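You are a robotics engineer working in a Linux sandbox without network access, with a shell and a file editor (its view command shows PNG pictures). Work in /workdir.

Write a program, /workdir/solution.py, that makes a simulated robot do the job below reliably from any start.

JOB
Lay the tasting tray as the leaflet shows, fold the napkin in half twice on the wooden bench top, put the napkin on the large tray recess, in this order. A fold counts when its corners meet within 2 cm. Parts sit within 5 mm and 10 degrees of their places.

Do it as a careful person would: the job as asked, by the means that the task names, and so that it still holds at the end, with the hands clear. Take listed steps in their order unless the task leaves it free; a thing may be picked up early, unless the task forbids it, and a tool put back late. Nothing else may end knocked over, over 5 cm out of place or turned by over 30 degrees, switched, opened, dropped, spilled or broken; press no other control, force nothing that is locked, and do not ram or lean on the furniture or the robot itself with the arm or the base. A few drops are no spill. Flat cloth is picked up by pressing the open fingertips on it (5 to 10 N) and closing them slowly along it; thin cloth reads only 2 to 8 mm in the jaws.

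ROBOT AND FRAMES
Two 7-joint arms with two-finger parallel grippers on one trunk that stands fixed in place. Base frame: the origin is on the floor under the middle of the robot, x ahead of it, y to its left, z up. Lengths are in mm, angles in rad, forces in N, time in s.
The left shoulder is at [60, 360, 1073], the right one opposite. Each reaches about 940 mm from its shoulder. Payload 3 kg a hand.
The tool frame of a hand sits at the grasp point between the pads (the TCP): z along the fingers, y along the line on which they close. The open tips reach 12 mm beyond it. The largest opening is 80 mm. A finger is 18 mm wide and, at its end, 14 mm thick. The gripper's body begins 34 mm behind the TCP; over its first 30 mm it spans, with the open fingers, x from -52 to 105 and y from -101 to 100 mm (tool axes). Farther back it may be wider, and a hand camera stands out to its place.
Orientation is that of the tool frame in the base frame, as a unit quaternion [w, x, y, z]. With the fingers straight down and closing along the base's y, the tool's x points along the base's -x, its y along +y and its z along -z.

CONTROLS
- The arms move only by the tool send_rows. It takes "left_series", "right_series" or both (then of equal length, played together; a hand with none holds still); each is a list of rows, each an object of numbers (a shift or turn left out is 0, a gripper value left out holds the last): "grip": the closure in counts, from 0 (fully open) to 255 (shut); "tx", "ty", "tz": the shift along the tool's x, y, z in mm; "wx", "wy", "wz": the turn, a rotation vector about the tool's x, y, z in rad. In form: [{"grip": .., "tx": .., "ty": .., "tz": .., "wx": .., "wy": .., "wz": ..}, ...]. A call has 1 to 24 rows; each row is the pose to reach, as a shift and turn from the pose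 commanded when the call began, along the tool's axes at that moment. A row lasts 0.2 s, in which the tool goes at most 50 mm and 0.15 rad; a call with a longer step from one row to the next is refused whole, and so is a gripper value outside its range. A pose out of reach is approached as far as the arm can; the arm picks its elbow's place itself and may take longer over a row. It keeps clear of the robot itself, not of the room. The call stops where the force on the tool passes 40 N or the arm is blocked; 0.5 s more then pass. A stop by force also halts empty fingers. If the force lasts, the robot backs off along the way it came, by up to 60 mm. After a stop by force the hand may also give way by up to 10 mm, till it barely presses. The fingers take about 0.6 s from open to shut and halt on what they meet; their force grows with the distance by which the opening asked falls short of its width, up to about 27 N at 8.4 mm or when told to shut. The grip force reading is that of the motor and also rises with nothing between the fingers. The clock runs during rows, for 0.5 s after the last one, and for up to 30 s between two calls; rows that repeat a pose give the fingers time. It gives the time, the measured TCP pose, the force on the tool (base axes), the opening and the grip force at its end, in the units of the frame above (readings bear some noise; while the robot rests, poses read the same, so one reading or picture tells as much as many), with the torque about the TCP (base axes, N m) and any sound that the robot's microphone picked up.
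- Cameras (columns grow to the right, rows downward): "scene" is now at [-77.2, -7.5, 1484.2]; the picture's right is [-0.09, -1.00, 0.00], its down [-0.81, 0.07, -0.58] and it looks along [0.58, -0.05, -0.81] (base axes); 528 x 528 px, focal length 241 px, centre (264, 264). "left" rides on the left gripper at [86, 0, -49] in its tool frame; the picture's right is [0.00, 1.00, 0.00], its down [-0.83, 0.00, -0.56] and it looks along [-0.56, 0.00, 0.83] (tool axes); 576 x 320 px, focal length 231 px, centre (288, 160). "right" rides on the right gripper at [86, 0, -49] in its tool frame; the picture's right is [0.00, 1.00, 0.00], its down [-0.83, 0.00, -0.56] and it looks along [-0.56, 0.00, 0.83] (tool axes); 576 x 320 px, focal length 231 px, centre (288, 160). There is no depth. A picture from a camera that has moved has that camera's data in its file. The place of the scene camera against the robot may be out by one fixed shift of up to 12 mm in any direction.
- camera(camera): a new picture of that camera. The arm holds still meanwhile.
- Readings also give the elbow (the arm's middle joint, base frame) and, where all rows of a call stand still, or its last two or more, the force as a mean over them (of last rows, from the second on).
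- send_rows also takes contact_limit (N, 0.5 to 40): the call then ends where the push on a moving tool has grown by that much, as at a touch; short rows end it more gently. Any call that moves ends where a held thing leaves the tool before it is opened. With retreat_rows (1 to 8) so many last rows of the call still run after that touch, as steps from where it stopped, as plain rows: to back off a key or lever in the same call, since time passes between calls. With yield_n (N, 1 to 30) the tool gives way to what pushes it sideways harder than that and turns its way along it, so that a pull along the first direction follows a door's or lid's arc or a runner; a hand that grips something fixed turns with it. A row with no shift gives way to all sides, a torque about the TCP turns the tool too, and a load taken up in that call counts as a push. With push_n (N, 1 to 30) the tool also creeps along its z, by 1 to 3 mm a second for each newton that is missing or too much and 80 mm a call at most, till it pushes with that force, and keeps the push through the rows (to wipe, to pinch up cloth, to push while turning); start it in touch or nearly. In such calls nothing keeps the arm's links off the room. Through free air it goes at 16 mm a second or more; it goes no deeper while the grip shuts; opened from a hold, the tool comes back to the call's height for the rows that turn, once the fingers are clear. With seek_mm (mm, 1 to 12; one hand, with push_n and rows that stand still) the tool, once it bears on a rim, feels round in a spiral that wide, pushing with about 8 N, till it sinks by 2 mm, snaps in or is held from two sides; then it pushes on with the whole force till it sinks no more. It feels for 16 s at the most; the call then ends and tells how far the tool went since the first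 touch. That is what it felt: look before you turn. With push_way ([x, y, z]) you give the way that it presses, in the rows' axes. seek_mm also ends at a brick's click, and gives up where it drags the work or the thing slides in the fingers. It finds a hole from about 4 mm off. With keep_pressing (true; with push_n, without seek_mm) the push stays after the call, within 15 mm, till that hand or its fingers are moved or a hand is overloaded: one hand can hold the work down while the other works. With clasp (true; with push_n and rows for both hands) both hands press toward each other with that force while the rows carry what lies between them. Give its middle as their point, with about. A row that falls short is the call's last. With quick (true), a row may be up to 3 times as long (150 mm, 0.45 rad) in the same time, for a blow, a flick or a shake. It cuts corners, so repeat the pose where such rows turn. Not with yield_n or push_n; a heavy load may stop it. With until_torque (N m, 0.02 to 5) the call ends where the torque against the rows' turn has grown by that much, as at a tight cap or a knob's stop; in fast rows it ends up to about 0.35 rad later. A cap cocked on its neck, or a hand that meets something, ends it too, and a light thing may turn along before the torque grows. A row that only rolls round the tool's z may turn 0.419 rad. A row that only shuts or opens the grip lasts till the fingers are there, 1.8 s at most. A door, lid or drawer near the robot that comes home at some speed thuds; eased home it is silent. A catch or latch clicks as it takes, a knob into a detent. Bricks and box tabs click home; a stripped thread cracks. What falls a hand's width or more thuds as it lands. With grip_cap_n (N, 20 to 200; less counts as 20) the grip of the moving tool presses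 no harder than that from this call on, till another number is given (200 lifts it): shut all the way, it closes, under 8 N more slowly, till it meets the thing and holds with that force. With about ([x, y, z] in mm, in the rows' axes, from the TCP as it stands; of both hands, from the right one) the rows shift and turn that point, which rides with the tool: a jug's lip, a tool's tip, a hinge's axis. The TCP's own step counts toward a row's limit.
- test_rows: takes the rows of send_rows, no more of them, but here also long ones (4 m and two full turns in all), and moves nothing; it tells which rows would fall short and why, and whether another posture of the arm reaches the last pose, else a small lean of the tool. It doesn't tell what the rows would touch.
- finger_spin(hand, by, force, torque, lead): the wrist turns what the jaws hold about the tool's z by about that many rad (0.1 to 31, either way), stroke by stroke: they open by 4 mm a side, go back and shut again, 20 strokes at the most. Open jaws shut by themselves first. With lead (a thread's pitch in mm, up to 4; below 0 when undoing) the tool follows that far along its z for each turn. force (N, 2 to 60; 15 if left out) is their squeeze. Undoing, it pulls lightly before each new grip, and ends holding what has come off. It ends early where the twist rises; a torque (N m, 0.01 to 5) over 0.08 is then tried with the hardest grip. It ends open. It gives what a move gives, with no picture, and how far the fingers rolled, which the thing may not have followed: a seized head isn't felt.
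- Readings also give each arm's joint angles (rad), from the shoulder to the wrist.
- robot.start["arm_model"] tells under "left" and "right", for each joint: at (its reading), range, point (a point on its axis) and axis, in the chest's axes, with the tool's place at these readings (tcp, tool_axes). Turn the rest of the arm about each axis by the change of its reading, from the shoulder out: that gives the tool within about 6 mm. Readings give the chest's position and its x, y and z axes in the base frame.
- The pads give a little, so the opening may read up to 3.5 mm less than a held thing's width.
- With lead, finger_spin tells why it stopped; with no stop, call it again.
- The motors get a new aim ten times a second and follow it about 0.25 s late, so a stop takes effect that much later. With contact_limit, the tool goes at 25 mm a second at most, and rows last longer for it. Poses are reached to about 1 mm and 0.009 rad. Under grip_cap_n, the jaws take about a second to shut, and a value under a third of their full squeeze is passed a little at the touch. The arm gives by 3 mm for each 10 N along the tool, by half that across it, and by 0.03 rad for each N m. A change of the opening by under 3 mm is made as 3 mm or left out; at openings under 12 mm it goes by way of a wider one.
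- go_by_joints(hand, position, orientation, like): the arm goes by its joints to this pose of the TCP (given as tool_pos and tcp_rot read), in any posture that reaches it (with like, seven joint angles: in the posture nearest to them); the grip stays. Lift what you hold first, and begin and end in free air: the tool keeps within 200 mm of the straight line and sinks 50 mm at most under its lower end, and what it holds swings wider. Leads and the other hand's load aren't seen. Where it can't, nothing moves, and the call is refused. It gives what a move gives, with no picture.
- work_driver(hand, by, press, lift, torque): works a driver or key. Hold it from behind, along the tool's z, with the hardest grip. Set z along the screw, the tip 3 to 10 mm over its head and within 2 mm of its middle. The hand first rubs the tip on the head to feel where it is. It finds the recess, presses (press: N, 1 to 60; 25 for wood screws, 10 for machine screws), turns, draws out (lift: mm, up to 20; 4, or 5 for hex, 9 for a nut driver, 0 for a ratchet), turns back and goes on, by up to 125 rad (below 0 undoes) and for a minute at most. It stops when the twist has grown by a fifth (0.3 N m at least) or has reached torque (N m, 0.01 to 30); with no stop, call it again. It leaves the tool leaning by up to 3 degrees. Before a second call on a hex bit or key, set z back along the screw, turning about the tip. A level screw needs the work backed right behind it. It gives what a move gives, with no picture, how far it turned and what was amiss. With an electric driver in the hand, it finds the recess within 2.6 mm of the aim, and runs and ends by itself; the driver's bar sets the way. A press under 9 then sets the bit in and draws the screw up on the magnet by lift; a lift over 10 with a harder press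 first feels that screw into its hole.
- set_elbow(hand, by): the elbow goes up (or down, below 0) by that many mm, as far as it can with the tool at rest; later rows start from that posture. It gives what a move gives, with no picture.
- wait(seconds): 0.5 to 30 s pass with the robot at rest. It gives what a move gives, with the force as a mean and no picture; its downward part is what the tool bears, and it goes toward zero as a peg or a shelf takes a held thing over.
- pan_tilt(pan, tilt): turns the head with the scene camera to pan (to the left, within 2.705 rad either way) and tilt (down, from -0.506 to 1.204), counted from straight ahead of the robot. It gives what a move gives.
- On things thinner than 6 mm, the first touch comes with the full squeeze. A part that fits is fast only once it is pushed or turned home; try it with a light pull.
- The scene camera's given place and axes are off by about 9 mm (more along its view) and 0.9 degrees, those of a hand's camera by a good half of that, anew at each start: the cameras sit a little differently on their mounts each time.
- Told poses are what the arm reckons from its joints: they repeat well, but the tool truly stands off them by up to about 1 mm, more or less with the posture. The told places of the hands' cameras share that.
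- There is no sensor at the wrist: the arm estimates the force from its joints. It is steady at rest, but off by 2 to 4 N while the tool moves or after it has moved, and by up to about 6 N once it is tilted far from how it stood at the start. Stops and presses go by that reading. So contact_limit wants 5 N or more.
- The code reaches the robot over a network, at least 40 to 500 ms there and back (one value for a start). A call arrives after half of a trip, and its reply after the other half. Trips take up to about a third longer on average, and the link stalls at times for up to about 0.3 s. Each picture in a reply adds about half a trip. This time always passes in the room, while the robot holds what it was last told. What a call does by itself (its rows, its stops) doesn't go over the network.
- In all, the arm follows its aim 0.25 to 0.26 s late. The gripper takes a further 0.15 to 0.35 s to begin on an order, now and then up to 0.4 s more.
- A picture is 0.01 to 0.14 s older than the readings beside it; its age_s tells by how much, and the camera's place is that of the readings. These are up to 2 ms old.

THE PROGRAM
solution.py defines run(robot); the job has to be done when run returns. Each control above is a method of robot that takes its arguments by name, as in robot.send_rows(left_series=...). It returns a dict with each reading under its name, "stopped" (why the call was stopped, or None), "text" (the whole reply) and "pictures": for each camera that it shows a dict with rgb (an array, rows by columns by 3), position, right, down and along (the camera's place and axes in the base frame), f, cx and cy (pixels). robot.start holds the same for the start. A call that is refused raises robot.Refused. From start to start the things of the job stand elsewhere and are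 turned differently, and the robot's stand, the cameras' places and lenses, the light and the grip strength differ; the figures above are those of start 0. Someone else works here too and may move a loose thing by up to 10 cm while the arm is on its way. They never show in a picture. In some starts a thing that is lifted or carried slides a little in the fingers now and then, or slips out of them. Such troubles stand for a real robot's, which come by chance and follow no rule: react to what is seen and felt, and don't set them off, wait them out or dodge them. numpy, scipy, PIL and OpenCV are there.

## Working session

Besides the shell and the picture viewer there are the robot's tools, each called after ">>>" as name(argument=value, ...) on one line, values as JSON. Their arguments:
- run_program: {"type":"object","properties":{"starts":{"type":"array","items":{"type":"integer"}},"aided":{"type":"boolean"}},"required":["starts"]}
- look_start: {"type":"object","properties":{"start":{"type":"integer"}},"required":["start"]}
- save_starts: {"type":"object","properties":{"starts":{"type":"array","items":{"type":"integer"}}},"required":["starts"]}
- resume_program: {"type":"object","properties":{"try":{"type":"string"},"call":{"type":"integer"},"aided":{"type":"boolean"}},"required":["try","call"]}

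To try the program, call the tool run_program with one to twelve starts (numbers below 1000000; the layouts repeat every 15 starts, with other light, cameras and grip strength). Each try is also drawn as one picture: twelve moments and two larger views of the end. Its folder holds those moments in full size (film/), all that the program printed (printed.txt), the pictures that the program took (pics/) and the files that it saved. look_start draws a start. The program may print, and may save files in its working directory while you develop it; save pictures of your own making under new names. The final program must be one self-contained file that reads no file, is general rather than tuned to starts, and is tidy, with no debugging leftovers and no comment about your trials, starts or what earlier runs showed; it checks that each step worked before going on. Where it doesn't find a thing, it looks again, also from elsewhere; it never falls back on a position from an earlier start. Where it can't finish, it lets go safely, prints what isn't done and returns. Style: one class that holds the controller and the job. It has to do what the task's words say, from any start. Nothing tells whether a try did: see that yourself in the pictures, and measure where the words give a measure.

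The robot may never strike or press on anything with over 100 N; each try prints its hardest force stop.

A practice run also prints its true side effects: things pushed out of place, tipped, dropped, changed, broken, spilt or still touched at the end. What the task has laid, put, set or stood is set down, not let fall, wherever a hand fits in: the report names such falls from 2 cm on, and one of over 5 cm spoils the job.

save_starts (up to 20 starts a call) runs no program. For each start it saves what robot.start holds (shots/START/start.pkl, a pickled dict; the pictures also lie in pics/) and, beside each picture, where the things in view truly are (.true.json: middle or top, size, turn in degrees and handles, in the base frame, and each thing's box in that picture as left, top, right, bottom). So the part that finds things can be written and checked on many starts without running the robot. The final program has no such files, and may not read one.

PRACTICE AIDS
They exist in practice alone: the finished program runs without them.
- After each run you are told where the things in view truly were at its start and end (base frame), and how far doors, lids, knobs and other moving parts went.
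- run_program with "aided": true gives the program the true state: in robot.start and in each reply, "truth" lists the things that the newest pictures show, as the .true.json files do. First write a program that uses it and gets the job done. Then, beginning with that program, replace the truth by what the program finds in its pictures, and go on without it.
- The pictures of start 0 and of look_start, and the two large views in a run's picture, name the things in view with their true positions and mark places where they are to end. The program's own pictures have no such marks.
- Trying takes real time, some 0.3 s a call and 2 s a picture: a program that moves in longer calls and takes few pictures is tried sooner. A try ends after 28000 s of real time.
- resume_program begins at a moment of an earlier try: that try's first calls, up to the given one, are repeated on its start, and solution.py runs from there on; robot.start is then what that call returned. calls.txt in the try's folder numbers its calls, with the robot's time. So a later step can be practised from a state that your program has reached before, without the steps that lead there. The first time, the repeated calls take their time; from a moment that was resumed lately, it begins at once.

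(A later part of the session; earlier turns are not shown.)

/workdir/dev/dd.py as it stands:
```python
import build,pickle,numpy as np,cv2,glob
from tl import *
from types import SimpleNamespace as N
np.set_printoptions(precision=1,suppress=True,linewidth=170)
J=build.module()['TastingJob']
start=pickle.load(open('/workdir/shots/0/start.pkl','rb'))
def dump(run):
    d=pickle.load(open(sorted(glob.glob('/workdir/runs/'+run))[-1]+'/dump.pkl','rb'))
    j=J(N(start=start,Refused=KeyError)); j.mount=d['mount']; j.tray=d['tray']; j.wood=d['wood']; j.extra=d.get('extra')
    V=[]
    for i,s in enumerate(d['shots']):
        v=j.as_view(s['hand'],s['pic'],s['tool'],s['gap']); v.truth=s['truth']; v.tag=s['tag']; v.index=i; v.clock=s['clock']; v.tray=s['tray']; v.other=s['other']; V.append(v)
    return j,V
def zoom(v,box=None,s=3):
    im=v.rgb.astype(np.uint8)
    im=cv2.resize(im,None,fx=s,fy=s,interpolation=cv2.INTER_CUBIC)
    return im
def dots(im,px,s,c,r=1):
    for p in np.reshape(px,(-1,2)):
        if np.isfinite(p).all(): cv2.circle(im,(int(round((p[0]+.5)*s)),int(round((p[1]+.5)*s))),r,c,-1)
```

```bash
cd /workdir/dev; cat p5_lay.py | sed -n 1,330p
```

```text
    # ------------------------------------------------------------------ looking round

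    def calibrate(self):
        """Finds the tray and measures on it how the two hand cameras sit on their mounts."""
        self.take_turn("right")
        hollows = list(self.HOLLOWS)
        found = []
        for camera in ((630, -220, 1070), (600, -60, 1070), (640, -400, 1070), (560, -220, 1120)):
            rot = self.facing(0, -15)
            if self.travel("right", np.array(camera) - rot @ self.CAMERA_IN_TOOL, rot):
                view = self.shoot("right")
                found += [(*self.search_tray(view, height), view) for height in (720, 750, 780)]
                if max(match for _, match, _ in found) > 0.62:
                    break
        tray, match, view = max(found, key=lambda entry: entry[1], default=(None, 0, None))
        if match < 0.45:
            raise self.Trouble("the tray is not in sight")
        views = [view]
        tray, _ = self.fit_tray(views, tray, hollows, "right", (8, 4))
        for spot, distance, yaw, pitch in (((-50, -90), 210, 0, -15), ((-20, -90), 200, 80, 0),
                                           ((-20, -90), 190, 0, 5), ((-20, -90), 200, -80, 0)):
            view = self.look_at("right", self.from_tray((*spot, 0), tray), distance, yaw, pitch, (0, 10, 20))
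            if view is not None:
                views.append(view)
                tray, _ = self.fit_tray(views, tray, hollows, "right", (10, 5, 3))
        tray, share = self.fit_tray(views, tray, hollows, "right", (4, 2), pads=True)
        if share < 0.7:
            raise self.Trouble("the tray could not be measured")
        self.tray = tray
        self.learn_wood(views[0])
        self.take_turn("left")
        others = []
        for spot, distance, yaw, pitch in (((-60, 330), 340, 0, -15), ((-30, 150), 290, -30, 12),
                                           ((-40, 170), 230, -70, 10)):
            view = self.look_at("left", self.from_tray((*spot, 0)), distance, yaw, pitch, (0, 8, 16, 24))
            if view is not None:
                others.append(view)
                self.fit_tray(views + others, tray, hollows, "left", (10, 6, 3))
        if not others:
            raise self.Trouble("the left hand cannot look at the tray")
        self.fit_tray(views + others, tray, hollows, "left", (4, 2), pads=True)
        self.learn_wood(others[0])
        for view in views + others:
            view.clear = self.clear_of_fingers(view)
        return [views[0], others[0]]

    def free_hollows(self):
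        return [name for name in self.HOLLOWS if name not in self.laid]

    def move_tray(self, tray):
        """Enters a new place of the tray, which takes along what has been laid on it."""
        tray = np.r_[tray[:2], self.tray[2], tray[3]]
        for part in self.laid.values():
            part.place = self.from_tray(self.to_tray(part.place), tray)
            part.rot = self.turn("z", tray[3] - self.tray[3]) @ part.rot
        self.tray = tray

    def track_tray(self, view):
        """Updates the tray's pose from a picture; tells whether the tray is about where it was."""
        tray, share = self.fit_tray([view], self.tray, self.free_hollows(), reaches=(7, 3, 2))
        if share > 0.6 and np.linalg.norm(tray[:2] - self.tray[:2]) < 12 and abs(tray[3] - self.tray[3]) < 3:
            self.move_tray(tray)
            return True
        return False

    def refind_tray(self, hand="right"):
        """Looks for the tray afresh, in case it has been moved."""
        spot, yaw = ((-40, -20, 0), 0) if hand == "right" else ((-30, 150, 0), -30)
        for distance, pitch in ((330, -12), (300, 0)) if hand == "right" else ((290, 12), (340, 20)):
            view = self.look_at(hand, self.from_tray(spot), distance, yaw, pitch, (0, 10, 20))
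            if view is None:
                continue
            if self.track_tray(view):
                return
            tray, match = self.search_tray(view, self.tray[2])
            tray, share = self.fit_tray([view], tray, self.free_hollows(), reaches=(8, 4, 2))
            if match > 0.4 and share > 0.6 and np.linalg.norm(tray[:2] - self.tray[:2]) < 150:
                self.move_tray(tray)
                return
        raise self.Trouble("the tray is not in sight")

    def tray_has_moved(self):
        """Has the left hand look for the tray while the right one is busy."""
        before = self.tray
        self.refind_tray("left")
        self.park("left")
        return np.abs(self.tray - before).max() > 3

    def nearer_hand(self, point):
        return "left" if point[1] > 20 else "right"

    def note_parts(self, view):
        """Enters the loose cakes and forks that a picture shows."""
        for name in self.CAKES:
            cake = None if name in self.laid else self.find_cake(view, name)
            if cake is not None and (name not in self.loose or cake.support > self.loose[name].support
                                     or np.linalg.norm(cake.place - self.loose[name].place) > 20):
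                self.loose[name] = cake
        slots = [slot for slot in ("inner fork", "outer fork") if slot not in self.laid]
        forks = [fork for fork in self.find_forks(view) if not self.is_laid(fork)]
        known = [self.loose[slot] for slot in slots if slot in self.loose]
        forks += [old for old in known if all(np.linalg.norm(old.place - new.place) > 15 for new in forks)]
        self.loose.update(zip(slots, forks))

    def is_laid(self, part):
        return any(np.linalg.norm(part.place - other.place) < 12 for other in self.laid.values())

    def search_for(self, slot):
        """Looks over the bench, from one place after another, until the part for this slot is found."""
        last = self.loose.pop(slot, None)
        spots = [self.from_tray((x, y, 0)) for x, y in ((-150, 380), (-150, 150), (-150, -120), (-20, 380),
                                                        (-20, -60), (-150, 520), (-220, 250), (-220, -120))]
        if last is not None:
            spots = [last.place] + sorted(spots, key=lambda spot: np.linalg.norm(spot - last.place))
        elif slot != "card":
            spots.sort(key=lambda spot: abs(spot[1] - self.tray[1] + (100 if "fork" in slot else -150)))
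        for spot in spots:
            hand = self.nearer_hand(spot)
            self.take_turn(hand)
            spot = np.r_[spot[:2], self.bench + 20]
            view = self.look_at(hand, spot, 270, 0, 10 if slot == "card" else -12, (0, 10, 20))
            if view is None:
                continue
            if slot == "card":
                card = self.find_card(view, spot, 190)
                self.loose.update({slot: card} if card is not None else {})
            else:
                self.note_parts(view)
            if slot in self.loose:
                return
        raise self.Trouble(f"the {slot} is not in sight")

    def spot_part(self, view, part):
        """The same part in a new picture, wherever near its last place it now is, or None."""
        if part.kind == "cake":
            return self.find_cake(view, part.name, part.place)
        if part.kind.endswith("card"):
            return self.find_card(view, part.place)
        forks = [fork for fork in self.find_forks(view) if not self.is_laid(fork)]
        fork = min(forks, key=lambda fork: np.linalg.norm(fork.place - part.place), default=None)
        if fork is not None and not fork.sure and fork.rot[:, 0] @ part.rot[:, 0] < -0.8:
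            fork.rot = fork.rot @ self.turn("z", 180)
        return fork

    LYING_SLACK = {"cake": np.array([8, 8, 5, 7, 7, 20.0]), "fork": np.array([8, 8, 4, 0.3, 4, 20.0]),
                   "card": np.array([8, 8, 3, 0.5, 0.5, 20.0]), "fallen card": np.array([8, 8, 5, 6, 12, 20.0])}

    def inspect(self, slot):
        """Measures a loose part from close by, from two sides."""
        for _ in range(4):
            if slot not in self.loose:
                self.search_for(slot)
            part = self.loose[slot]
            hand, kind = self.nearer_hand(part.place), part.kind
            self.take_turn(hand)
            if part.kind == "card":
                angles = [(self.heading(part.rot[:, 0]) + yaw, 5) for yaw in (-25, 25, 0)]
            elif part.kind == "fallen card":
                angles = [(self.heading(part.rot[:, 0]) + yaw, -8) for yaw in (-75, 75, -40, 40, 0)]
            else:
                angles = ((-45, -8), (45, -8), (-100, -5), (100, -5), (0, -25))
            sightings = []
            for count, (yaw, pitch) in enumerate(angles):
                view = self.look_at(hand, part.place, 182, yaw, pitch, (0, 12, 24))
                seen = None if view is None else self.spot_part(view, part)
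                if seen is not None:
                    same = seen.kind == part.kind and np.linalg.norm(seen.place - part.place) < 12
                    sightings = (sightings if same else []) + [(seen, view)]
                    part = self.loose[slot] = max(sightings, key=lambda sighting: sighting[0].support)[0]
                if sum(seen.support > 0.65 for seen, _ in sightings) >= 2 or (count >= 2 and not sightings) or part.kind != kind:
                    break
            views = [view for _, view in sorted(sightings, key=lambda sighting: -sighting[0].support)]
            if len(views) >= 2:
                self.loose[slot] = self.fit_part(part, views[:2], self.LYING_SLACK[part.kind], frame=part.rot)
                return self.loose[slot]
            if not views:
                self.search_for(slot)
        if slot in self.loose and views:
            return self.loose[slot]
        raise self.Trouble(f"the {slot} could not be measured")

    # ------------------------------------------------------------------ planning a grasp

    def surface_points(self, part):
        half = np.array(self.SHAPES[part.kind][0]) - (0.7 if part.kind == "cake" else 0)
        axes = [np.linspace(-h, h, 2 + int(h / 2.5)) for h in half]
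        return part.place + np.array(list(itertools.product(*axes))) @ part.rot.T

    def obstacles(self, without=None, rim=True):
        """Points on all that a hand must keep clear of: the other parts, the leaflet and the tray's rim."""
        parts = [part for slot, part in {**self.loose, **self.laid}.items() if slot != without]
        fixed = [(135 + 0.55 * z, y, z) for z in range(0, 260, 20) for y in range(-150, 451, 20)]
        if rim:
            fixed += [(x, y, 5.0) for x in (-106, 106) for y in range(-210, 211, 6)]
            fixed += [(x, y, 5.0) for y in (-209, 209) for x in range(-108, 109, 6)]
        return np.concatenate([self.from_tray(fixed)] + [self.surface_points(part) for part in parts])

    def holds(self, part):
        """The ways to hold a part, as (cost, TCP in the part's frame, tool orientation in the part's frame)."""
        if part.kind == "cake":
            options = [(0.25 * z, (0, 0, 6 + z), yaw, pitch) for z in (0, 4, 8, 12) for yaw in (0, 90, 180, 270)
                       for pitch in (0, 8, 16, 24, -8, -16, -24)]
        elif part.kind == "fork":
            options = [(0.05 * abs(x - 26) + yaw / 90, (x, 0, 9.5), yaw, pitch) for x in (33, 29, 27.5, 26, 24.5, 23, 16, 8, 0)
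                       for yaw in (0, 180) for pitch in (0, 8, -8)]
        elif part.kind == "fallen card":
            options = [(0.0, (-33.5, 0, 14.5), yaw, pitch) for yaw in (90, -90) for pitch in (0, 8, -8, 16, -16)]
        else:
            options = [(0.2 * z, (0, 0, 9 + z), yaw, pitch) for z in (0, 6, 12) for yaw in (90, -90)
                       for pitch in (0, 8, 16, 24, -8, -16, -24)]
        return [(cost + abs(pitch) / 8, np.array(spot, float), self.facing(yaw, pitch)) for cost, spot, yaw, pitch in options]

    @staticmethod
    def tool_for(place, rot, hold):
        """The tool's pose when a part that is held so has this pose."""
        return place + rot @ hold[0], rot @ hold[1]

    WIDTH = {"cake": 41.5, "fork": 11.5, "card": 1.2, "fallen card": 12.0}
    RELEASE_GAP = {"cake": 48.0, "fork": 16.0, "card": 14.0, "fallen card": 20.0}
    # The room kept under a carried part, which may slide down in the fingers, and the height of the plate that it may pass.
    HEADROOM = {"cake": 22.0, "fork": 15.0, "card": 30.0, "fallen card": 12.0}
    PLATE = 6.5

    def seat(self, slot):
        """The pose of a part that sits in its hollow."""
        kind = "cake" if slot in self.CAKES else slot.split()[-1]
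        x, y = self.HOLLOWS[slot][:2]
        part = self.new_part("fork" if kind == "fork" else slot,
                             self.from_tray((x - (27 if kind == "fork" else 0), y, self.STANCE[kind])), self.tray[3])
        return part

    def leaning_card(self, lean, shift):
        """The card's pose when it leans toward the robot on the near edge of its foot, at the slot's near wall."""
        x, y, half, _ = self.HOLLOWS["card"]
        pivot = (x - half + 0.4 + self.TRAY_DEPTH * np.tan(np.radians(lean)) + shift, y, 0.0)
        rot = self.turn("z", self.tray[3]) @ self.turn("y", -lean)
        return self.from_tray(pivot) + rot @ np.array([4.3, 0, self.STANCE["card"]]), rot

    def goals(self, slot, relay):
        """Where a part may be put down, as (cost, place, orientation, lean): its seat, or else
        a spot in the large recess that both hands reach. A fallen card goes to the bench's front edge with its
        top over it, or else is turned part of the way."""
        seat = self.seat(slot)
        if self.loose[slot].kind == "fallen card":
            spots = [(0, 1, 0)] + [(8 + abs(yaw) / 15, 75, yaw) for yaw in (0, 45, -45, 90, -90, 135, -135)]
            return [(cost + abs(across) / 40, self.over_bench(self.spot(along, across), self.STANCE["fallen card"]),
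                     self.turn("z", self.lane.yaw + 180 + yaw), 0) for cost, along, yaw in spots for across in (0, -50)]
        if relay:
            spots = ((0, 102),) if seat.kind == "fork" else ((-70, 60), (-70, 100), (-70, 140))
            return [(abs(yaw) / 60 + y / 15, self.from_tray((x, y, self.STANCE[seat.kind])), self.turn("z", yaw), 0)
                    for x, y in spots for yaw in (range(-180, 180, 30) if seat.kind != "card" else (0, 25, -25))]
        if seat.kind == "card":
            return [((lean - 17) / 4, seat.place, seat.rot, lean) for lean in (17, 21, 25)]
        return [(0.0, seat.place, seat.rot @ self.turn("z", yaw), 0)
                for yaw in ((0, 90, 180, 270) if seat.kind == "cake" else (0,))]

    def reaches(self, hand, place, rot, lift):
        """The joint angles at a pose, if the hand can also rise from there; else None."""
        angles = self.posture(hand, place, rot)
        if angles is None or self.posture(hand, place + lift * self.UP, rot, angles) is None:
            return None
        return angles

    def plan_move(self, slot, hand, relay):
        """The best way for a hand to pick a part up and put it down, or None."""
        part = self.loose[slot]
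        tilted = part.rot[2, 2] < np.cos(np.radians({"card": 90, "fallen card": 7}.get(part.kind, 4.5)))
        rot = part.rot if tilted else self.turn("z", self.heading(part.rot[:, 0]))
        others, beside_goal = self.obstacles(slot), self.obstacles(slot, rim=False)
        width = self.WIDTH[part.kind]
        if part.kind == "fallen card":
            # Where it leans on something, the hand's body sets a limit to the slant.
            rot = rot @ self.turn("y", max(np.degrees(np.arcsin(rot[2, 0])) - 20, 0))
        stands = [(0.0, part.place, rot, (5, 8, 14, 22))]
        if part.kind == "card":
            # Far out, the fingers can only come at a slant; they then tip the card onto the near edge of its foot.
            heel, tipped = np.array([4.3, 0, self.STANCE["card"]]), rot @ self.turn("y", -17)
            stands.append((12.0, part.place + (tipped - rot) @ heel, tipped, (46,)))
        options = []
        for (effort, middle, rot, extras), (cost, *hold) in itertools.product(stands, self.holds(part)):
            place, frame = self.tool_for(middle, rot, hold)
            if place[2] - self.hand_depth(frame, boxes=slice(0, 2)) < self.bench + 12:
                continue
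            rooms = {width + extra: min(self.clearance(place, frame, width + extra, others), 6) for extra in extras}
            gap = max(rooms, key=lambda gap: rooms[gap] + gap / 6 if rooms[gap] > 0 else -gap)
            room = rooms[gap]
            cost += effort + 0.5 * (6 - room) + (10 if room < 0 else 0) + (3 if gap < width + 6 else 0)
            for extra, there, turned, lean in self.goals(slot, relay):
                end, end_frame = self.tool_for(there, turned, hold)
                end_frame = self.turn(turned[:, 1], -lean) @ end_frame
                if part.kind == "cake" and not relay:
                    extra += abs(self.heading(-end_frame[:, 0])) / 60
                if part.kind == "fork" and not relay:
                    extra += max(3 - self.clearance(end, end_frame, self.RELEASE_GAP["fork"], beside_goal), 0)
                options.append(Record(cost=cost + extra, hold=hold, pick=(place, frame), gap=gap, tight=room < 0,
                                      goal=(there, turned), lean=lean, end=(end, end_frame)))
        postures = {}

        def posture(pose, lift):
            key = np.round(np.r_[pose[0], pose[1].ravel()], 2).tobytes()
            if key not in postures:
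                postures[key] = self.reaches(hand, *pose, lift)
            return postures[key]

        for plan in sorted((plan for plan in options if plan.cost < 35), key=lambda plan: plan.cost):
            first = posture(plan.pick, 70)
            if first is None or self.clearance(*plan.end, self.RELEASE_GAP[part.kind], beside_goal) < -0.5:
                continue
            last = posture(plan.end, 45)
            if last is not None and abs(last[6] - first[6]) < 3.9:
                return plan
        return None

    # ------------------------------------------------------------------ picking and placing

    def holding(self, hand, part):
        gap = self.gap(hand)
        return gap > 0.3 and abs(gap - self.WIDTH[part.kind] + 1) < 4.5 and self.state[hand + "_grasp_force"] > 5

    def between_fingers(self, rot):
        """The steepest way up that runs between the fingers."""
        return self.unit(self.UP - rot[2, 1] * rot[:, 1])

    def pick(self, slot, hand, plan):
        """Takes hold of a part; tells whether it was still there and is now in the fingers."""
        part = self.loose[slot]
        place, rot = plan.pick
        up = self.between_fingers(rot)
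        self.take_turn(hand)
        self.set_gap(hand, 80)
```

```bash
cd /workdir/dev; cat p5_lay.py | sed -n 330,650p
```

```text
        self.set_gap(hand, 80)
        if not self.travel(hand, place + 70 * up, rot):
            return False
        view = self.shoot(hand)
        if part.kind != "card":
            seen = self.fit_part(part, [view], self.LYING_SLACK[part.kind] * [1, 1, 0.1, 0.1, 0.1, 1], (4, 2))
            if (seen.support < 0.4 and not seen.pearls) or np.linalg.norm(seen.place - part.place) > 3.5:
                return False
            place = place + (seen.place - part.place) / 2
        self.follow({hand: [(place + 50 * up, rot, plan.gap), (place + 45 * up, rot, plan.gap)]})
        self.settle(hand, place + 45 * up, rot)
        # A fallen card's foot stands out so little that a fingertip has to rest on the paper beside it.
        deeper = 6.0 * (part.kind == "fallen card")
        if (not self.line(hand, place - deeper * up, rot, step=2.5, contact_limit=8)
                and self.pose(hand)[0][2] > place[2] + 4.5 + deeper / 2):
            self.line(hand, place + 70 * up, rot)
            return False
        self.set_gap(hand, 0, grip_cap_n=20)
        self.call("wait", seconds=0.5)
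        if not self.holding(hand, part):
            self.set_gap(hand, plan.gap)
            self.line(hand, place + 70 * up, rot)
            return False
        here, frame = self.pose(hand)
        if not deeper:
            plan.hold = (plan.hold[0] + plan.hold[1] @ (frame.T @ (here - place) * [1, 0, 1]), plan.hold[1])
        return True

    def held_part(self, hand, part, hold):
        """A part with the pose that it has if it is still held so."""
        place, frame = self.pose(hand)
        rot = frame @ hold[1].T
        return Record(**{**vars(part), "place": place - rot @ hold[0], "rot": rot})

    def relief(self, without):
        """A function that gives the height of what stands at or close beside points, apart from one part."""
        cell, low = 2.0, np.array([-420.0, -480.0])
        cells = self.grid(low, (200, 800), cell, 0.0)[..., :2]
        heights = np.where((np.abs(cells) < self.TRAY_HALF).all(-1), self.TRAY_DEPTH, self.PLATE - self.TRAY_BASE)

        def indices(points):
            found = ((self.to_tray(points)[..., :2] - low) / cell).round().astype(int)
            return tuple(np.moveaxis(np.clip(found, 0, np.array(heights.shape) - 1), -1, 0))

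        points = self.obstacles(without, rim=False)
        np.maximum.at(heights, indices(points), points[:, 2] - self.tray[2])
        heights = cv2.dilate(heights, cv2.getStructuringElement(cv2.MORPH_ELLIPSE, (9, 9))) + self.tray[2]
        return lambda points: heights[indices(points)]

    def underside(self, part, hold):
        """Points under the hand and under the part that it holds (tool frame), and the room that each needs."""
        hand = [(x, y, high[2]) for low, high in self.hand_boxes(self.WIDTH[part.kind])
                for x in np.linspace(low[0], high[0], 2 + int((high[0] - low[0]) / 12))
                for y in np.linspace(low[1], high[1], 2 + int((high[1] - low[1]) / 12))]
        shape = (self.surface_points(part) - part.place) @ part.rot
        shape = np.unique(shape[:, :2].round(), axis=0)
        if part.kind == "fork":
            shape = np.r_[shape[::2], shape[::2] + [54, 0]]
        held = (np.c_[shape, np.full(len(shape), -self.STANCE[part.kind])] - hold[0]) @ hold[1]
        return np.r_[hand, held], np.r_[np.full(len(hand), 3.0), np.full(len(held), self.HEADROOM[part.kind])]

    def turning(self, hand, place, rot):
        """Orientations from the hand's present one to another, the way round that the wrist allows."""
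        frame, wrist = self.pose(hand)[1], self.posture(hand, place, rot)
        change = self.heading(rot[:, 1]) - self.heading(frame[:, 1])
        expected = 0.0 if wrist is None else np.degrees(wrist[6] - self.joints(hand)[6]) * self.WRIST_SENSE[hand]
        change = expected + self.wrap(change - expected)
        rest = Rotation.from_matrix((self.turn("z", change) @ frame).T @ rot).as_rotvec()
        return [self.turn("z", t * change) @ frame @ cv2.Rodrigues(t * rest)[0]
                for t in np.linspace(0, 1, 2 + int(abs(change) / 12))]

    def route(self, slot, hand, hold, place, rot):
        """The lowest way for a held part to a pose of the tool: to a spot with room to turn, then in from one side."""
        part, (here, frame) = self.loose[slot], self.pose(hand)
        relief, (points, room) = self.relief(slot), self.underside(part, hold)
        upright = self.turn("z", self.heading((rot @ hold[1].T)[:, 0])) @ hold[1]
        turns = self.turning(hand, place, rot if part.kind != "card" else upright)

        def leg(start, end, rots):
            spots = np.linspace(start, end, max(len(rots), 2 + int(np.linalg.norm((end - start)[:2]) / 10)))
            rots = np.array([rots[int(t)] for t in np.linspace(0.5, len(rots) - 0.5, len(spots))])
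            offsets = np.einsum("kij,nj->kni", rots, points)
            needs = (relief(spots[:, None] + offsets) + room - offsets[..., 2]).max(1)
            return [(np.r_[spot[:2], need], rot) for spot, need, rot in zip(spots, needs, rots)]

        def within_reach(way):
            return all(self.posture(hand, *way[k]) is not None for k in {0, len(way) // 2, -1})

        goal, lean = self.to_tray(place), Rotation.from_matrix(turns[-1].T @ rot).as_rotvec()
        leaning = [turns[-1] @ cv2.Rodrigues(t * lean)[0] for t in np.linspace(0, 1, 6)]
        pivots = [here] + [self.from_tray((x, y, 0)) for x in (-215, -165, -45, 0)
                           for y in (goal[1], goal[1] - 75, 60, 110, self.to_tray(here)[1])]
        outs = [leg(here, pivot, turns[:1]) + spin for pivot in pivots if within_reach(spin := leg(pivot, pivot, turns))]
        ways = [leg(here, place, turns + leaning)]
        for shift in ((0, 0, 0), (-60, 0, 0), (-150, 0, 0), (0, -70, 0), (0, 80, 0), (0, 125, 0), (-20, 125, 0)):
            entry = self.from_tray(goal + shift)
            for before, after in [(leaning, leaning[-1:])] + [(leaning[:1], leaning)] * (part.kind == "card"):
                last = leg(entry, place, after)
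                if within_reach(last):
                    ways += [out + leg(out[-1][0], entry, before) + last for out in outs]

        def cost(way):
            heights = np.array([spot[2] for spot, _ in way]) - self.bench - hold[0][2] - self.STANCE[part.kind]
            slants = [1 - (turned @ hold[1].T)[2, 2] for _, turned in way]
            return heights.max() + np.sum(heights + 10) / 120 + 6 * np.sum(slants)

        ways.sort(key=cost)
        return next((way for way in ways[:25] if all(self.posture(hand, *pose) is not None for pose in way[::4])), ways[0])

    def carry(self, slot, hand, hold, place, rot):
        """Carries a held part to a pose of the tool, close over what is under it so that it cannot fall far."""
        part, (here, frame) = self.loose[slot], self.pose(hand)
        way = self.route(slot, hand, hold, place, rot)
        heights = ndimage.maximum_filter1d([spot[2] for spot, _ in way[:-1]] + [max(place[2], way[-1][0][2])], 5)
        poses = [(np.r_[spot[:2], height], turned) for (spot, turned), height in zip(way, heights)]
        poses = [((here + poses[0][0]) / 2, frame)] + poses[:-1:2] + poses[-1:]
        for first in range(0, len(poses), 10):
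            if not self.follow({hand: poses[first:first + 10]}, step=30) or not self.holding(hand, part):
                raise self.Trouble(f"the {part.name} did not get to its place in the fingers")

    def fork_hold(self, view, part, hold):
        """How a fork lies in the fingers by the hand's own picture, as it may have slid along them."""
        place, frame = view.tool
        held = self.held_part(view.hand, part, hold)
        fits = [self.fit_part(Record(**{**vars(held), "place": held.place + shift * held.rot[:, 0]}), [view],
                              np.array([8, 0.3, 0.5, 0.2, 1, 0.3]), (4, 2), held.rot) for shift in range(-36, 37, 9)]
        fit = max(fits, key=lambda fit: self.overlap(view, fit))
        slide = (fit.place - held.place) @ held.rot[:, 0]
        return hold if abs(slide) < 3 or fit.support < 0.5 else (hold[0] - [slide, 0, 0], hold[1])

    def overlap(self, view, part):
        """How well a part's shape covers the pixels of its colour."""
        mask = np.zeros(view.clear.shape, np.float32)
        pixels = self.project(view, part.place + self.hull_points(part.kind) @ part.rot.T)
        cv2.fillConvexPoly(mask, cv2.convexHull(np.round(pixels).astype(np.int32)), 1.0)
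        return float(np.sum(mask * view.clear * (self.likeness(view, part.name) - 0.4)))

    def put_down(self, slot, hand, plan, relay):
        """Carries a held part to its goal, sets it down there and lets go."""
        part = self.loose[slot]
        turned = self.turn("z", self.tray[3]).T @ plan.goal[1]
        hover = self.HEADROOM[part.kind] + (5 if part.kind != "card" else 10)

        def target(lift):
            if plan.lean:
                place, rot = self.leaning_card(plan.lean, 2.0)
            else:
                place = plan.goal[0] if relay else self.seat(slot).place
                rot = self.turn("z", self.tray[3]) @ turned
            return self.tool_for(place + lift * rot[:, 2], rot, plan.hold)

        self.carry(slot, hand, plan.hold, *target(hover))
        for _ in range(3):
            view = self.shoot(hand)
            if not self.holding(hand, part):
                raise self.Trouble(f"the {part.name} slipped out of the fingers")
            if not self.track_tray(view) and not relay and self.tray_has_moved():
                self.carry(slot, hand, plan.hold, *target(hover))
                view = self.shoot(hand)
                self.track_tray(view)
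            if part.kind == "fork":
                plan.hold = self.fork_hold(view, part, plan.hold)
            if not relay and self.clearance(*target(0), self.WIDTH[part.kind], self.obstacles(slot, rim=False)) < -2:
                return self.put_aside(slot, hand, plan)
            self.settle(hand, *target(hover), within=0.4)
            pressing = self.line(hand, *target(1.0 if part.kind == "fork" else -0.5), step=1.3, contact_limit=7)
            here, frame = self.pose(hand)
            upright = self.held_part(hand, part, plan.hold).rot[:, 2]
            early = (here - target(0)[0]) @ upright - (3.0 if plan.lean else 0.0)
            if early < 5.5 or part.kind == "fork":
                break
            # It touched down too soon: it has slid out along the fingers.
            plan.hold = (plan.hold[0] + (early + 1) * plan.hold[1][:, 2] / plan.hold[1][2, 2], plan.hold[1])
            hover = 9
            self.line(hand, here + hover * upright, frame, step=4)
        if plan.lean:
            # The foot's far edge rests on the slot's far rim: drawn back to the near wall, it drops in.
            eased = here + (1.5 if pressing else 0.3) * upright
            back = eased - 4.6 * self.turn("z", self.tray[3])[:, 0]
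            self.follow({hand: [(eased, frame), (back, frame)]}, step=0.8)
            self.line(hand, back - (5.7 if pressing else 4.5) * upright, frame, step=0.6, contact_limit=7)
        self.set_gap(hand, self.RELEASE_GAP[part.kind])
        here, frame = self.pose(hand)
        self.loose[slot] = self.held_part(hand, part, plan.hold)
        if plan.lean:
            self.loose[slot] = self.seat(slot)
            here = self.tool_for(self.seat(slot).place, self.seat(slot).rot, plan.hold)[0]
            self.line(hand, here, frame, step=3)
        self.line(hand, here + 35 * self.UP, frame, step=8)
        self.line(hand, here + 60 * self.UP, frame)
        return not relay

    def put_aside(self, slot, hand, plan):
        """Sets a part that cannot be seated as it is held down in the large recess, to be taken afresh."""
        part = self.seat(slot)
        plan.goal, plan.lean = (self.from_tray((-35, 60, self.STANCE[part.kind])), plan.goal[1]), 0
        return self.put_down(slot, hand, plan, True)

    def look_at_seat(self, place, pitch, distance):
        views = [self.look_at("right", place, distance, yaw, pitch, (0, 12, 24)) for yaw in (-25, 25)]
        views = [view for view in views if view is not None]
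        if not views or not self.track_tray(views[-1]):
            self.refind_tray()
        return views

    def measure_seated(self, slot, views):
        """A part fitted to the pictures at its hollow, and whether it sits in it."""
        seat = self.seat(slot)
        slack = np.array([8, 8, 2, 8, 8, 10.0]) if seat.kind != "fork" else np.array([8, 8, 3, 1, 6, 10.0])
        part = self.fit_part(seat, views, slack, (6, 3, 2, 2))
        top = self.SHAPES[seat.kind][0][2] * (part.rot[:, 2] - self.UP) * (seat.kind == "cake")
        off = (part.place + top - seat.place) @ seat.rot
        askew = np.degrees(Rotation.from_matrix(seat.rot.T @ part.rot).magnitude())
        seen = part.support > 0.45 or (part.kind == "cake" and part.pearls == len(views) > 0)
        return part, bool(seen and np.abs(off[:2]).max() < 3.1 and abs(off[2]) < (2.0 if slot == "card" else 2.5) and askew < 5.5)

    def check_seated(self, slot):
        """Looks whether a part sits in its hollow, and enters it as laid or loose."""
        self.laid[slot] = self.seat(slot)
        views = self.look_at_seat(self.seat(slot).place, *((12, 190) if slot == "card" else (-5, 170)))
        part, sits = self.measure_seated(slot, views)
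        del self.laid[slot]
        self.loose.pop(slot, None)
        (self.laid if sits else self.loose)[slot] = part
        return sits

    def check_tray(self):
        """Looks over all that has been laid, and lays again what no longer sits in its hollow."""
        self.take_turn("right")
        views = self.look_at_seat(self.from_tray((-10, -110, 20)), 5, 235)
        for slot in list(self.laid):
            if not self.measure_seated(slot, views)[1] and not self.check_seated(slot):
                self.lay(slot)

    def let_go(self, hand):
        """Sets down whatever the hand still holds, opens it and lifts it clear."""
        here, frame = self.pose(hand)
        if self.state[hand + "_grasp_force"] > 5 and self.gap(hand) > 0.5:
            self.line(hand, np.r_[here[:2], self.bench + self.hand_depth(frame) + 1], frame, step=5, contact_limit=7)
        self.set_gap(hand, min(self.gap(hand) + 14, 80))
        here, frame = self.pose(hand)
        self.line(hand, np.r_[here[:2], max(here[2], self.bench + 130)], frame, step=20)
        self.set_gap(hand, 80)

    def stand_card_up(self, turn):
        """Takes the fallen card by the faces of its top, which overhangs the bench, turns it so far and stands it up."""
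        card = self.loose["card"]
        top = Record(origin=(card.place + 27.5 * card.rot[:, 0])[:2], yaw=self.heading(-card.rot[:, 0]))

        def station(along, lift, roll):
            """The pose that has the card's foot so far behind the place of its top, and so high."""
            sine, cosine = np.sin(np.radians(roll)), np.cos(np.radians(roll))
            return self.brink_pose(top, along - 46 * sine, 0, lift + 46 * cosine + 4.3 * sine, roll)

        for hand in self.HANDS:
            self.park(hand)
        self.set_gap("left", 80)
        if not (self.jump("left", *station(0, 95, 70), self.FLIPPED_WRIST) and self.line("left", *station(15, 0, 75))):
            raise self.Trouble("the left hand did not get to the bench's edge")
        self.line("left", *station(67, 0, 75), step=5, contact_limit=8)
        self.set_gap("left", 0, rows=8)
        self.call("wait", seconds=0.5)
        self.follow({"left": [station(*values) for values in ((67, 8, 75), (72, 12, 48), (85, 12, 12), (95, 12, 0))]}, step=10)
        self.loose["card"] = self.new_part("card", self.over_bench(self.spot(95, 0, top), self.STANCE["card"]), 0)
        if self.holding("left", self.loose["card"]):
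            rot = self.pose("left")[1]
            tips = self.pose("left")[0] + self.TIP * rot[:, 2]
            poses = [(tips - self.TIP * frame[:, 2], frame) for frame in (self.turn("z", yaw) @ rot for yaw in range(0, turn + 1, 15))]
            self.follow({"left": list(itertools.takewhile(lambda pose: self.posture("left", *pose) is not None, poses))})
            self.line("left", self.pose("left")[0] - 13 * self.UP, step=1.3, contact_limit=7)
        self.set_gap("left", self.RELEASE_GAP["card"])
        self.rise("left", by=60)

    def lay(self, slot):
        """Brings one part into its hollow, by way of the large recess where one grasp will not do."""
        fallen = backward = False
        for _ in range(10):
            part = self.inspect(slot)
            backward = backward if fallen else part.rot[0, 0] > 0
            fallen = part.kind == "fallen card"
            if fallen and self.lane is None:
                self.survey_bench()
            options = [(None if fallen else self.plan_move(slot, "right", False), "right", False)]
            if options[0][0] is None or options[0][0].tight:
                options += [(self.plan_move(slot, hand, True), hand, True) for hand in self.HANDS]
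            options = [option for option in options if option[0] is not None]
            if not options:
                raise self.Trouble(f"the {slot} is out of reach")
            plan, hand, relay = min(options, key=lambda option: (option[0].tight, option[2], option[0].cost))
            if not self.pick(slot, hand, plan):
                continue
            try:
                if self.put_down(slot, hand, plan, relay) and self.check_seated(slot):
                    return
            except self.Trouble as trouble:
                self.note(trouble)
                self.loose[slot] = self.held_part(hand, self.loose[slot], plan.hold)
                self.let_go(hand)
                self.take_turn("right")
                self.refind_tray()
            else:
                if fallen and self.on_lane(self.loose[slot].place[:2])[0] < 8:
                    self.stand_card_up(180 if backward else 0)
        raise self.Trouble(f"the {slot} does not sit in its place")

    def lay_tray(self, views):
        """The leaflet's steps: the four cakes, the card, the two forks."""
        for view in views:
            self.note_parts(view)
        for slot in self.CAKES + ("card",):
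            if slot not in self.loose:
                self.search_for(slot)
        while cakes := [name for name in self.CAKES if name not in self.laid]:
            plans = {name: self.plan_move(name, "right", False) for name in cakes if name in self.loose}
            # Those at the back go first, as they are not to be carried over the others.
            self.lay(min(cakes, key=lambda name: (plans[name].cost if plans.get(name) else 20) - self.HOLLOWS[name][0] / 12))
        for slot in ("card", "inner fork", "outer fork"):
            self.lay(slot)
        self.check_tray()
```

View /workdir/runs/063_start52/film.png

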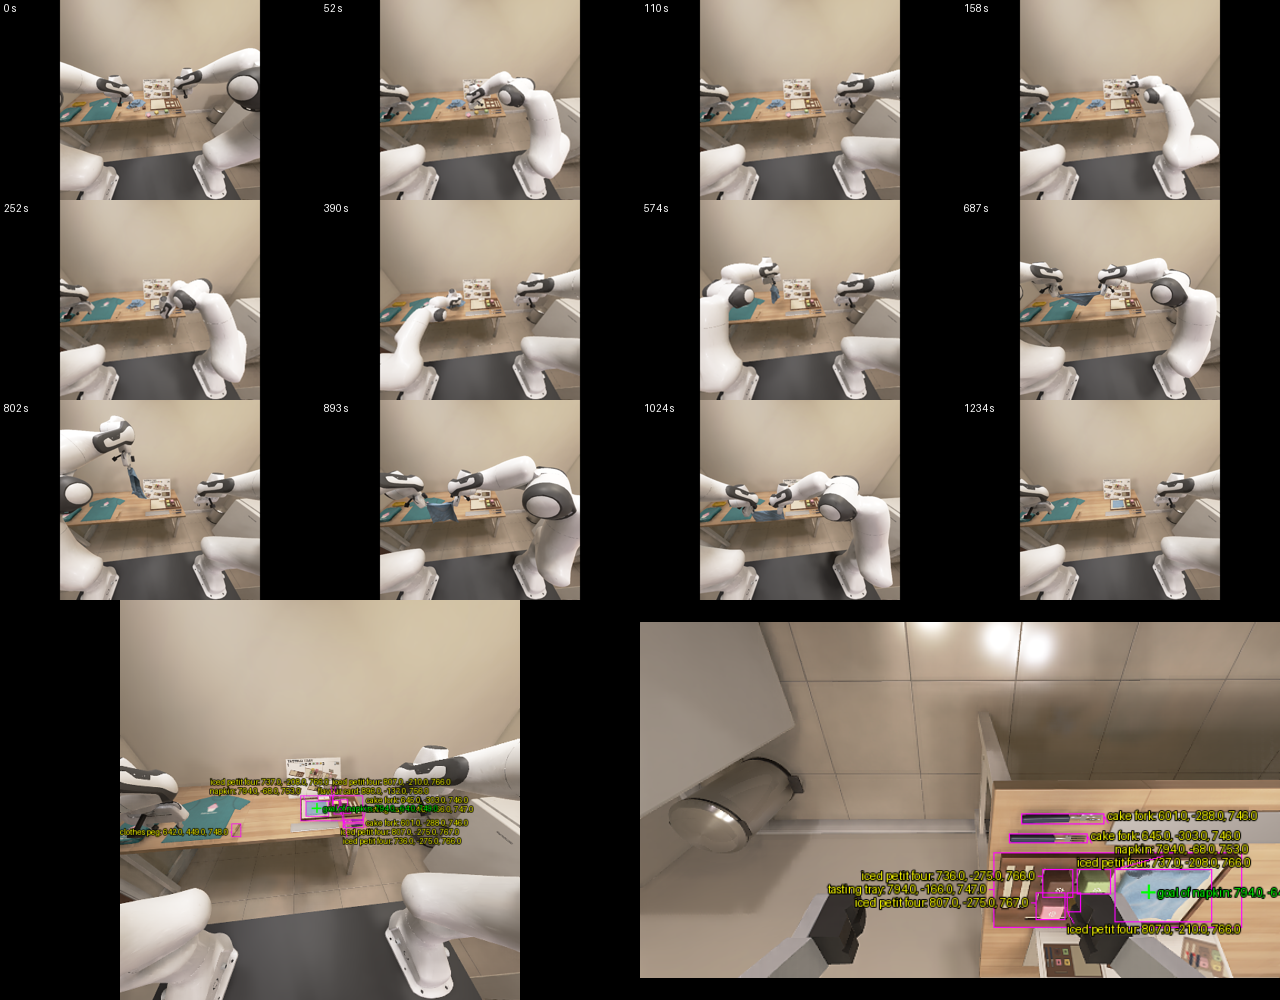

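```bash
cd /workdir/dev; cat lr.py; python3 lr.py 063_start52 3 0.75 b 310 345; cat p4_parts.py | sed -n 1,315p | grep -n "def \|SHAPES\|STANCE"
```

```text
import sys
from dd import *
# lr.py RUN cols scale hand(l/r/b) t0 t1 [crop x0 y0 x1 y1]: a run's pictures in order, upright, with true corners
j,V=dump(sys.argv[1]); s=float(sys.argv[3]); ims=[];lab=[]
for v in V:
    if (sys.argv[4]=='b' or v.hand[0]==sys.argv[4]) and float(sys.argv[5])<=v.clock<=float(sys.argv[6]):
        im=np.clip(zoom(v,s=s)*(200/np.percentile(v.rgb[...,0],85)),0,255).astype(np.uint8)
        for tt in v.truth:
            if tt['name']=='napkin':
                for k,p in enumerate(j.project(v,np.array(tt['own_corners'],float))):
                    q=tuple(int(x) for x in np.clip((p+.5)*s,-999,9999)); cv2.circle(im,q,3,(255,0,0),1); cv2.putText(im,str(k),(q[0]+3,q[1]-3),0,0.5,(255,255,0))
        if len(sys.argv)>7:
            x0,y0,x1,y1=[int(float(a)*s) for a in sys.argv[7:11]]; im=im[y0:y1,x0:x1]
        ims.append(np.ascontiguousarray(im)); lab.append('t%.0f %s'%(v.clock,v.hand[0]))
sheet(ims,int(sys.argv[2]),'/tmp/a.png',lab,1); print(len(ims))
7
4:    def chroma(rgb):
8:    def bench_samples(self, view):
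14:    def learn_wood(self, view):
23:    def tones(self, view):
34:    def likeness(self, view, name):
38:        def ramp(values, none, full):
58:    SHAPES = {"cake": ((21.0, 21.0, 17.0), 4.0), "fork": ((38.0, 5.8, 6.0), 2.0), "card": ((0.6, 44.0, 27.8), 0.3),
61:    STANCE = {"cake": 17.0, "fork": 6.0, "card": 38.8, "fallen card": 2.2}
64:    def new_part(self, name, place, yaw):
68:    def hull_points(self, kind):
69:        half, radius = self.SHAPES[kind]
74:    def outline(self, view, part):
89:    def pearls(self, view, part):
91:        patch = self.grid((-15, -15), (15.1, 15.1), 0.75, self.SHAPES["cake"][0][2] + 0.8)
104:    def fit_part(self, part, views, slack, reaches=(5, 3, 2), frame=None):
110:        top = np.array([0, 0, self.SHAPES["cake"][0][2] + 0.8])
112:        def posed(values):
137:            def misses(values):
143:            def residuals(values):
155:    def onto_tray(self, view, place):
160:    def bench_window(self, cell, height, near=None, reach=150):
168:    def ring_mean(image, inner, outer):
174:    def shows_tray_wood(self, view, pixels):
180:    def find_cake(self, view, name, near=None):
182:        cell, half = 1.5, self.STANCE["cake"]
217:    def find_forks(self, view):
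236:            def metal(sign):
252:    def card_pattern(left, up):
262:    def matches(self, view, points, pattern):
270:    def standing_card(self, view, near, reach):
275:        window = self.bench_window(4.0, self.bench + self.STANCE["card"], near, reach)
294:    def fallen_card(self, view, near, reach):
312:    def find_card(self, view, near, reach=110):
```

View /tmp/a.png

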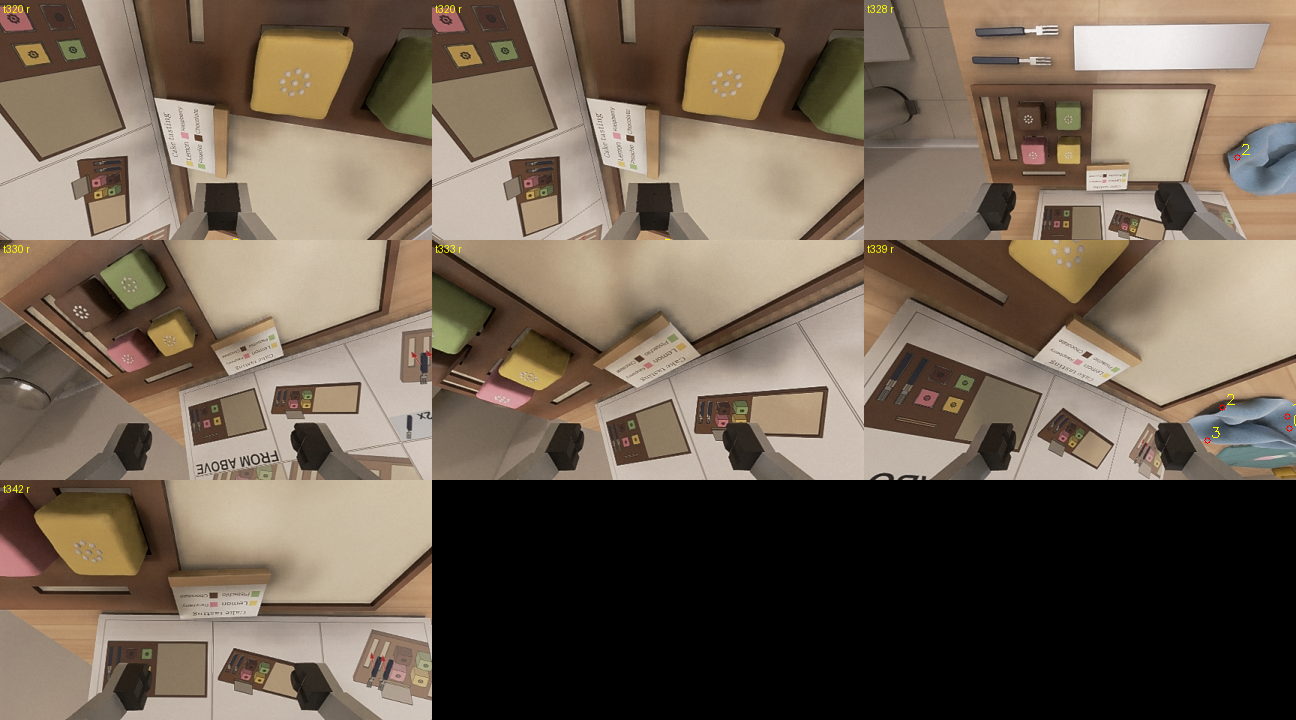

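```bash
cd /workdir/dev; for s in 46 47 48 49 50 51 52 53 56 57 58 59; do echo "== $s"; sed -n '/MARK LAID/,$p' /workdir/runs/063_start$s/log.txt | grep -E "MARK (LAID|spread|fetch|flaws|f2 done|centred|final|square|hem|middles)|NOTE|STOP|Interrupt" | sed -E 's/MARK //; s/(middles|hem) \[\[.*/\1 ok/; s/(middles|hem) None.*/\1 no/; s/(f2 done seen [0-9]+ \[[^]]*\]).*/\1/; s/ +/ /g' | cut -c1-70 | tr '\n' ';'; echo; done
```

```text
== 46
476 LAID;492 spread [282. -64.];645 hem no;645 spread [ 56. 127.];791 hem ok;861 middles ok;923 flaws [3.9 8. 5.6] False;923 hem ok;1013 middles ok;1086 flaws [ 8.7 -2.4 9.7] True;1172 square [-81. 271.] 6 161x161 [ 2 6 9 9 12 13];1172 f2 done seen 9 [ 2 6 9 9 12 13];1196 square [-173. 237.] -21 159x159 [ 2 6 9 9 12 13];1241 square [-40. 12.] -38 163x160 [ 3 6 6 7 9 10];1258 square [ 2. -2.] -1 162x159 [ 4 4 10 11 13 13];1258 centred notch 12 [ 4 4 10 11 13 13];1272 final [-1. -2. 4.] [ 4 4 10 11 13 13];
== 47
607 LAID;622 spread [258. -54.];767 hem ok;830 middles ok;888 flaws [21.1 4.7 33.6] False;888 hem ok;951 middles ok;1012 flaws [ 6. -3.3 5.5] True;1091 square [-64. 297.] 5 162x156 [3 3 4 5 6 9];1091 f2 done seen 4 [3 3 4 5 6 9];1112 square [-141. 274.] -22 161x156 [ 2 4 4 6 6 10];1166 square [-4. 9.] -31 159x158 [1 4 7 8 9 9];1181 square [ 2. -2.] 1 160x158 [1 4 7 7 8 9];1181 centred notch 3 [1 4 7 7 8 9];1195 final [ 1. -5. 4.] [1 4 7 7 8 9];
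== 48
445 LAID;458 spread [361. 1.];603 hem ok;667 middles ok;724 flaws [4.9 1.2 9.7] True;804 square [-73. 311.] 4 162x158 [3 5 6 6 6 8];804 f2 done seen 4 [3 5 6 6 6 8];825 square [-150. 295.] -22 163x156 [3 4 4 5 5 7];868 square [-3. 8.] -30 162x159 [2 4 4 5 8 8];883 square [ 4. -1.] -1 166x158 [3 5 5 6 9 9];883 centred notch 3 [3 5 5 6 9 9];896 final [-0. -0. 5.] [3 5 5 6 9 9];
== 49
470 LAID;484 spread [ 265. -109.];615 hem ok;689 middles ok;740 flaws [19.7 8.5 39.5] False;740 hem ok;828 middles no;828 hem no;828 spread [242. 81.];853 NOTE the pinch at the napkin's rim caught nothing;865 spread [81. 60.];990 hem ok;1051 middles ok;1102 flaws [20.5 1.3 29.6] False;1102 hem ok;1191 middles no;1191 hem no;1191 spread [243. 90.];1344 hem ok;1404 middles ok;1457 flaws [ 8.1 -1.6 4.6] True;1539 square [-21. 294.] -0 161x159 [ 3 7 7 14 20 20];1539 f2 done seen 7 [ 3 7 7 14 20 20]; if self.state['clock'] > self.CAP: raise KeyboardInterrupt;KeyboardInterrupt;
== 50
633 LAID;650 spread [254. 61.];804 hem ok;871 middles ok;928 flaws [11.1 -1.3 20. ] False;928 hem ok;996 middles ok;1054 flaws [ 7.9 -1.9 13.6] True;1144 square [-38. 291.] -1 160x158 [4 4 5 5 5 6];1144 f2 done seen 4 [4 4 5 5 5 6];1170 square [-120. 274.] -26 161x156 [4 5 5 5 6 6];1216 square [10. 5.] -35 162x161 [2 3 4 4 5 6];1234 square [ 1. -2.] -0 160x158 [1 3 5 5 6 7];1234 centred notch 5 [1 3 5 5 6 7];1249 final [-3. -2. 2.] [1 3 5 5 6 7];
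== 51
507 LAID;520 spread [351. 36.];655 hem ok;720 middles ok;782 flaws [ 7. 14.8 4.8] False;782 hem ok;843 middles ok;900 flaws [ 3.9 -0.6 9.5] True;980 square [-59. 296.] 1 161x157 [ 3 4 5 8 9 12];980 f2 done seen 10 [ 3 4 5 8 9 12];1002 square [-141. 278.] -24 159x157 [ 2 4 5 7 9 12];1047 square [ 9. 12.] -33 164x162 [ 4 5 8 9 13 17];1062 square [-0. -3.] -2 165x160 [ 2 5 7 10 15 17];1073 square [ 1. -2.] -1 165x159 [ 3 5 8 10 15 18];1073 centred notch 4 [ 3 5 8 10 15 18];1087 final [-0. -3. 4.] [ 3 5 8 10 15 18];
== 52
353 LAID;363 spread [372. -2.];519 NOTE the napkin slipped out of the fingers;550 spread [ 290. -126.];762 hem ok;762 NOTE the napkin is out of reach;769 hem ok;769 NOTE the napkin is out of reach;776 spread [ 88. 120.];916 hem ok;988 middles ok;1047 flaws [9.6 0. 7.3] True;1127 square [-30. 326.] 3 161x160 [ 6 6 6 11 11 15];1127 f2 done seen 16 [ 6 6 6 11 11 15];1150 square [-120. 300.] -22 161x158 [ 5 6 7 10 13 16];1201 square [3. 2.] -27 161x161 [ 4 7 8 11 12 16];1216 square [ 2. -3.] -0 162x161 [ 6 6 9 11 13 17];1216 centred notch 13 [ 6 6 9 11 13 17];1230 final [-1. -4. 5.] [ 6 6 9 11 13 17];
== 53
564 LAID;580 spread [259. -53.];806 hem ok;873 middles ok;941 flaws [ 5.6 -2.9 10.8] True;1023 square [-35. 319.] 0 159x159 [ 2 3 3 8 9 10];1023 f2 done seen 7 [ 2 3 3 8 9 10];1046 square [-126. 302.] -24 158x158 [ 3 3 4 8 10 11];1092 square [4. 4.] -24 157x157 [ 1 7 7 9 13 14];1107 square [ 3. -1.] -1 158x158 [ 2 8 8 9 14 15];1107 centred notch 6 [ 2 8 8 9 14 15];1130 final [ 2. -1. 4.] [ 2 8 8 9 14 15];
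== 56
446 LAID;460 spread [367. -1.];607 hem ok;670 middles ok;729 flaws [9.7 4. 5.6] True;808 square [-56. 292.] 3 160x160 [ 1 5 6 6 7 10];808 f2 done seen 11 [ 1 5 6 6 7 10];830 square [-137. 274.] -22 162x158 [ 2 5 6 7 7 10];900 square [12. -0.] -33 164x158 [4 5 5 7 9 9];915 square [1. 1.] 1 162x159 [ 5 5 7 8 11 12];915 centred notch 6 [ 5 5 7 8 11 12];928 final [ 1. -0. 4.] [ 5 5 7 8 11 12];
== 57
447 LAID;460 spread [345. 6.];489 NOTE the pinch at the napkin's rim caught nothing;500 spread [353. 11.];624 hem ok;705 middles no;705 hem ok;763 middles no;763 hem ok;822 middles ok;871 flaws [ 8.7 1.1 22.9] False;871 hem ok;930 middles ok;982 flaws [12.8 -4.9 21.6] False;982 hem ok;1040 middles ok;1091 flaws [ 5.6 -2.7 3.8] True;1167 square [-30. 271.] -1 162x156 [4 4 4 4 4 7];1167 f2 done seen 5 [4 4 4 4 4 7];1187 square [-122. 258.] -27 161x154 [4 4 4 4 4 7];1225 square [20. 14.] -30 166x160 [2 2 4 5 6 8];1238 square [ 0. -1.] -0 159x158 [ 3 3 4 7 9 11];1238 centred notch 3 [ 3 3 4 7 9 11];1251 final [-2. -1. 4.] [ 3 3 4 7 9 11];
== 58
631 LAID;649 spread [330. 21.];787 hem ok;854 middles ok;911 flaws [7.9 0.3 4.8] True;1015 square [-34. 293.] -1 162x158 [3 3 3 4 5 6];1015 f2 done seen 5 [3 3 3 4 5 6];1040 square [-125. 283.] -27 161x157 [2 2 4 4 5 6];1090 square [13. 8.] -29 163x158 [2 3 3 4 5 7];1106 square [-0. -0.] -0 159x158 [1 3 5 5 7 7];1120 square [ 2. -0.] 0 159x158 [2 4 4 4 7 7];1120 centred notch 4 [2 4 4 4 7 7];1135 final [0. 1. 3.] [2 4 4 4 7 7];
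== 59
481 LAID;494 spread [342. 34.];620 hem ok;680 middles ok;733 flaws [7.6 0.5 5.7] True;812 square [-61. 265.] 3 162x158 [2 2 4 6 7 7];812 f2 done seen 3 [2 2 4 6 7 7];834 square [-151. 242.] -22 161x157 [1 2 2 6 6 6];884 square [-3. 14.] -37 161x160 [2 4 5 5 5 6];898 square [ 1. -2.] 1 159x156 [1 2 3 6 6 8];898 centred notch 2 [1 2 3 6 6 8];911 final [-1. -1. 4.] [1 2 3 6 6 8];
```

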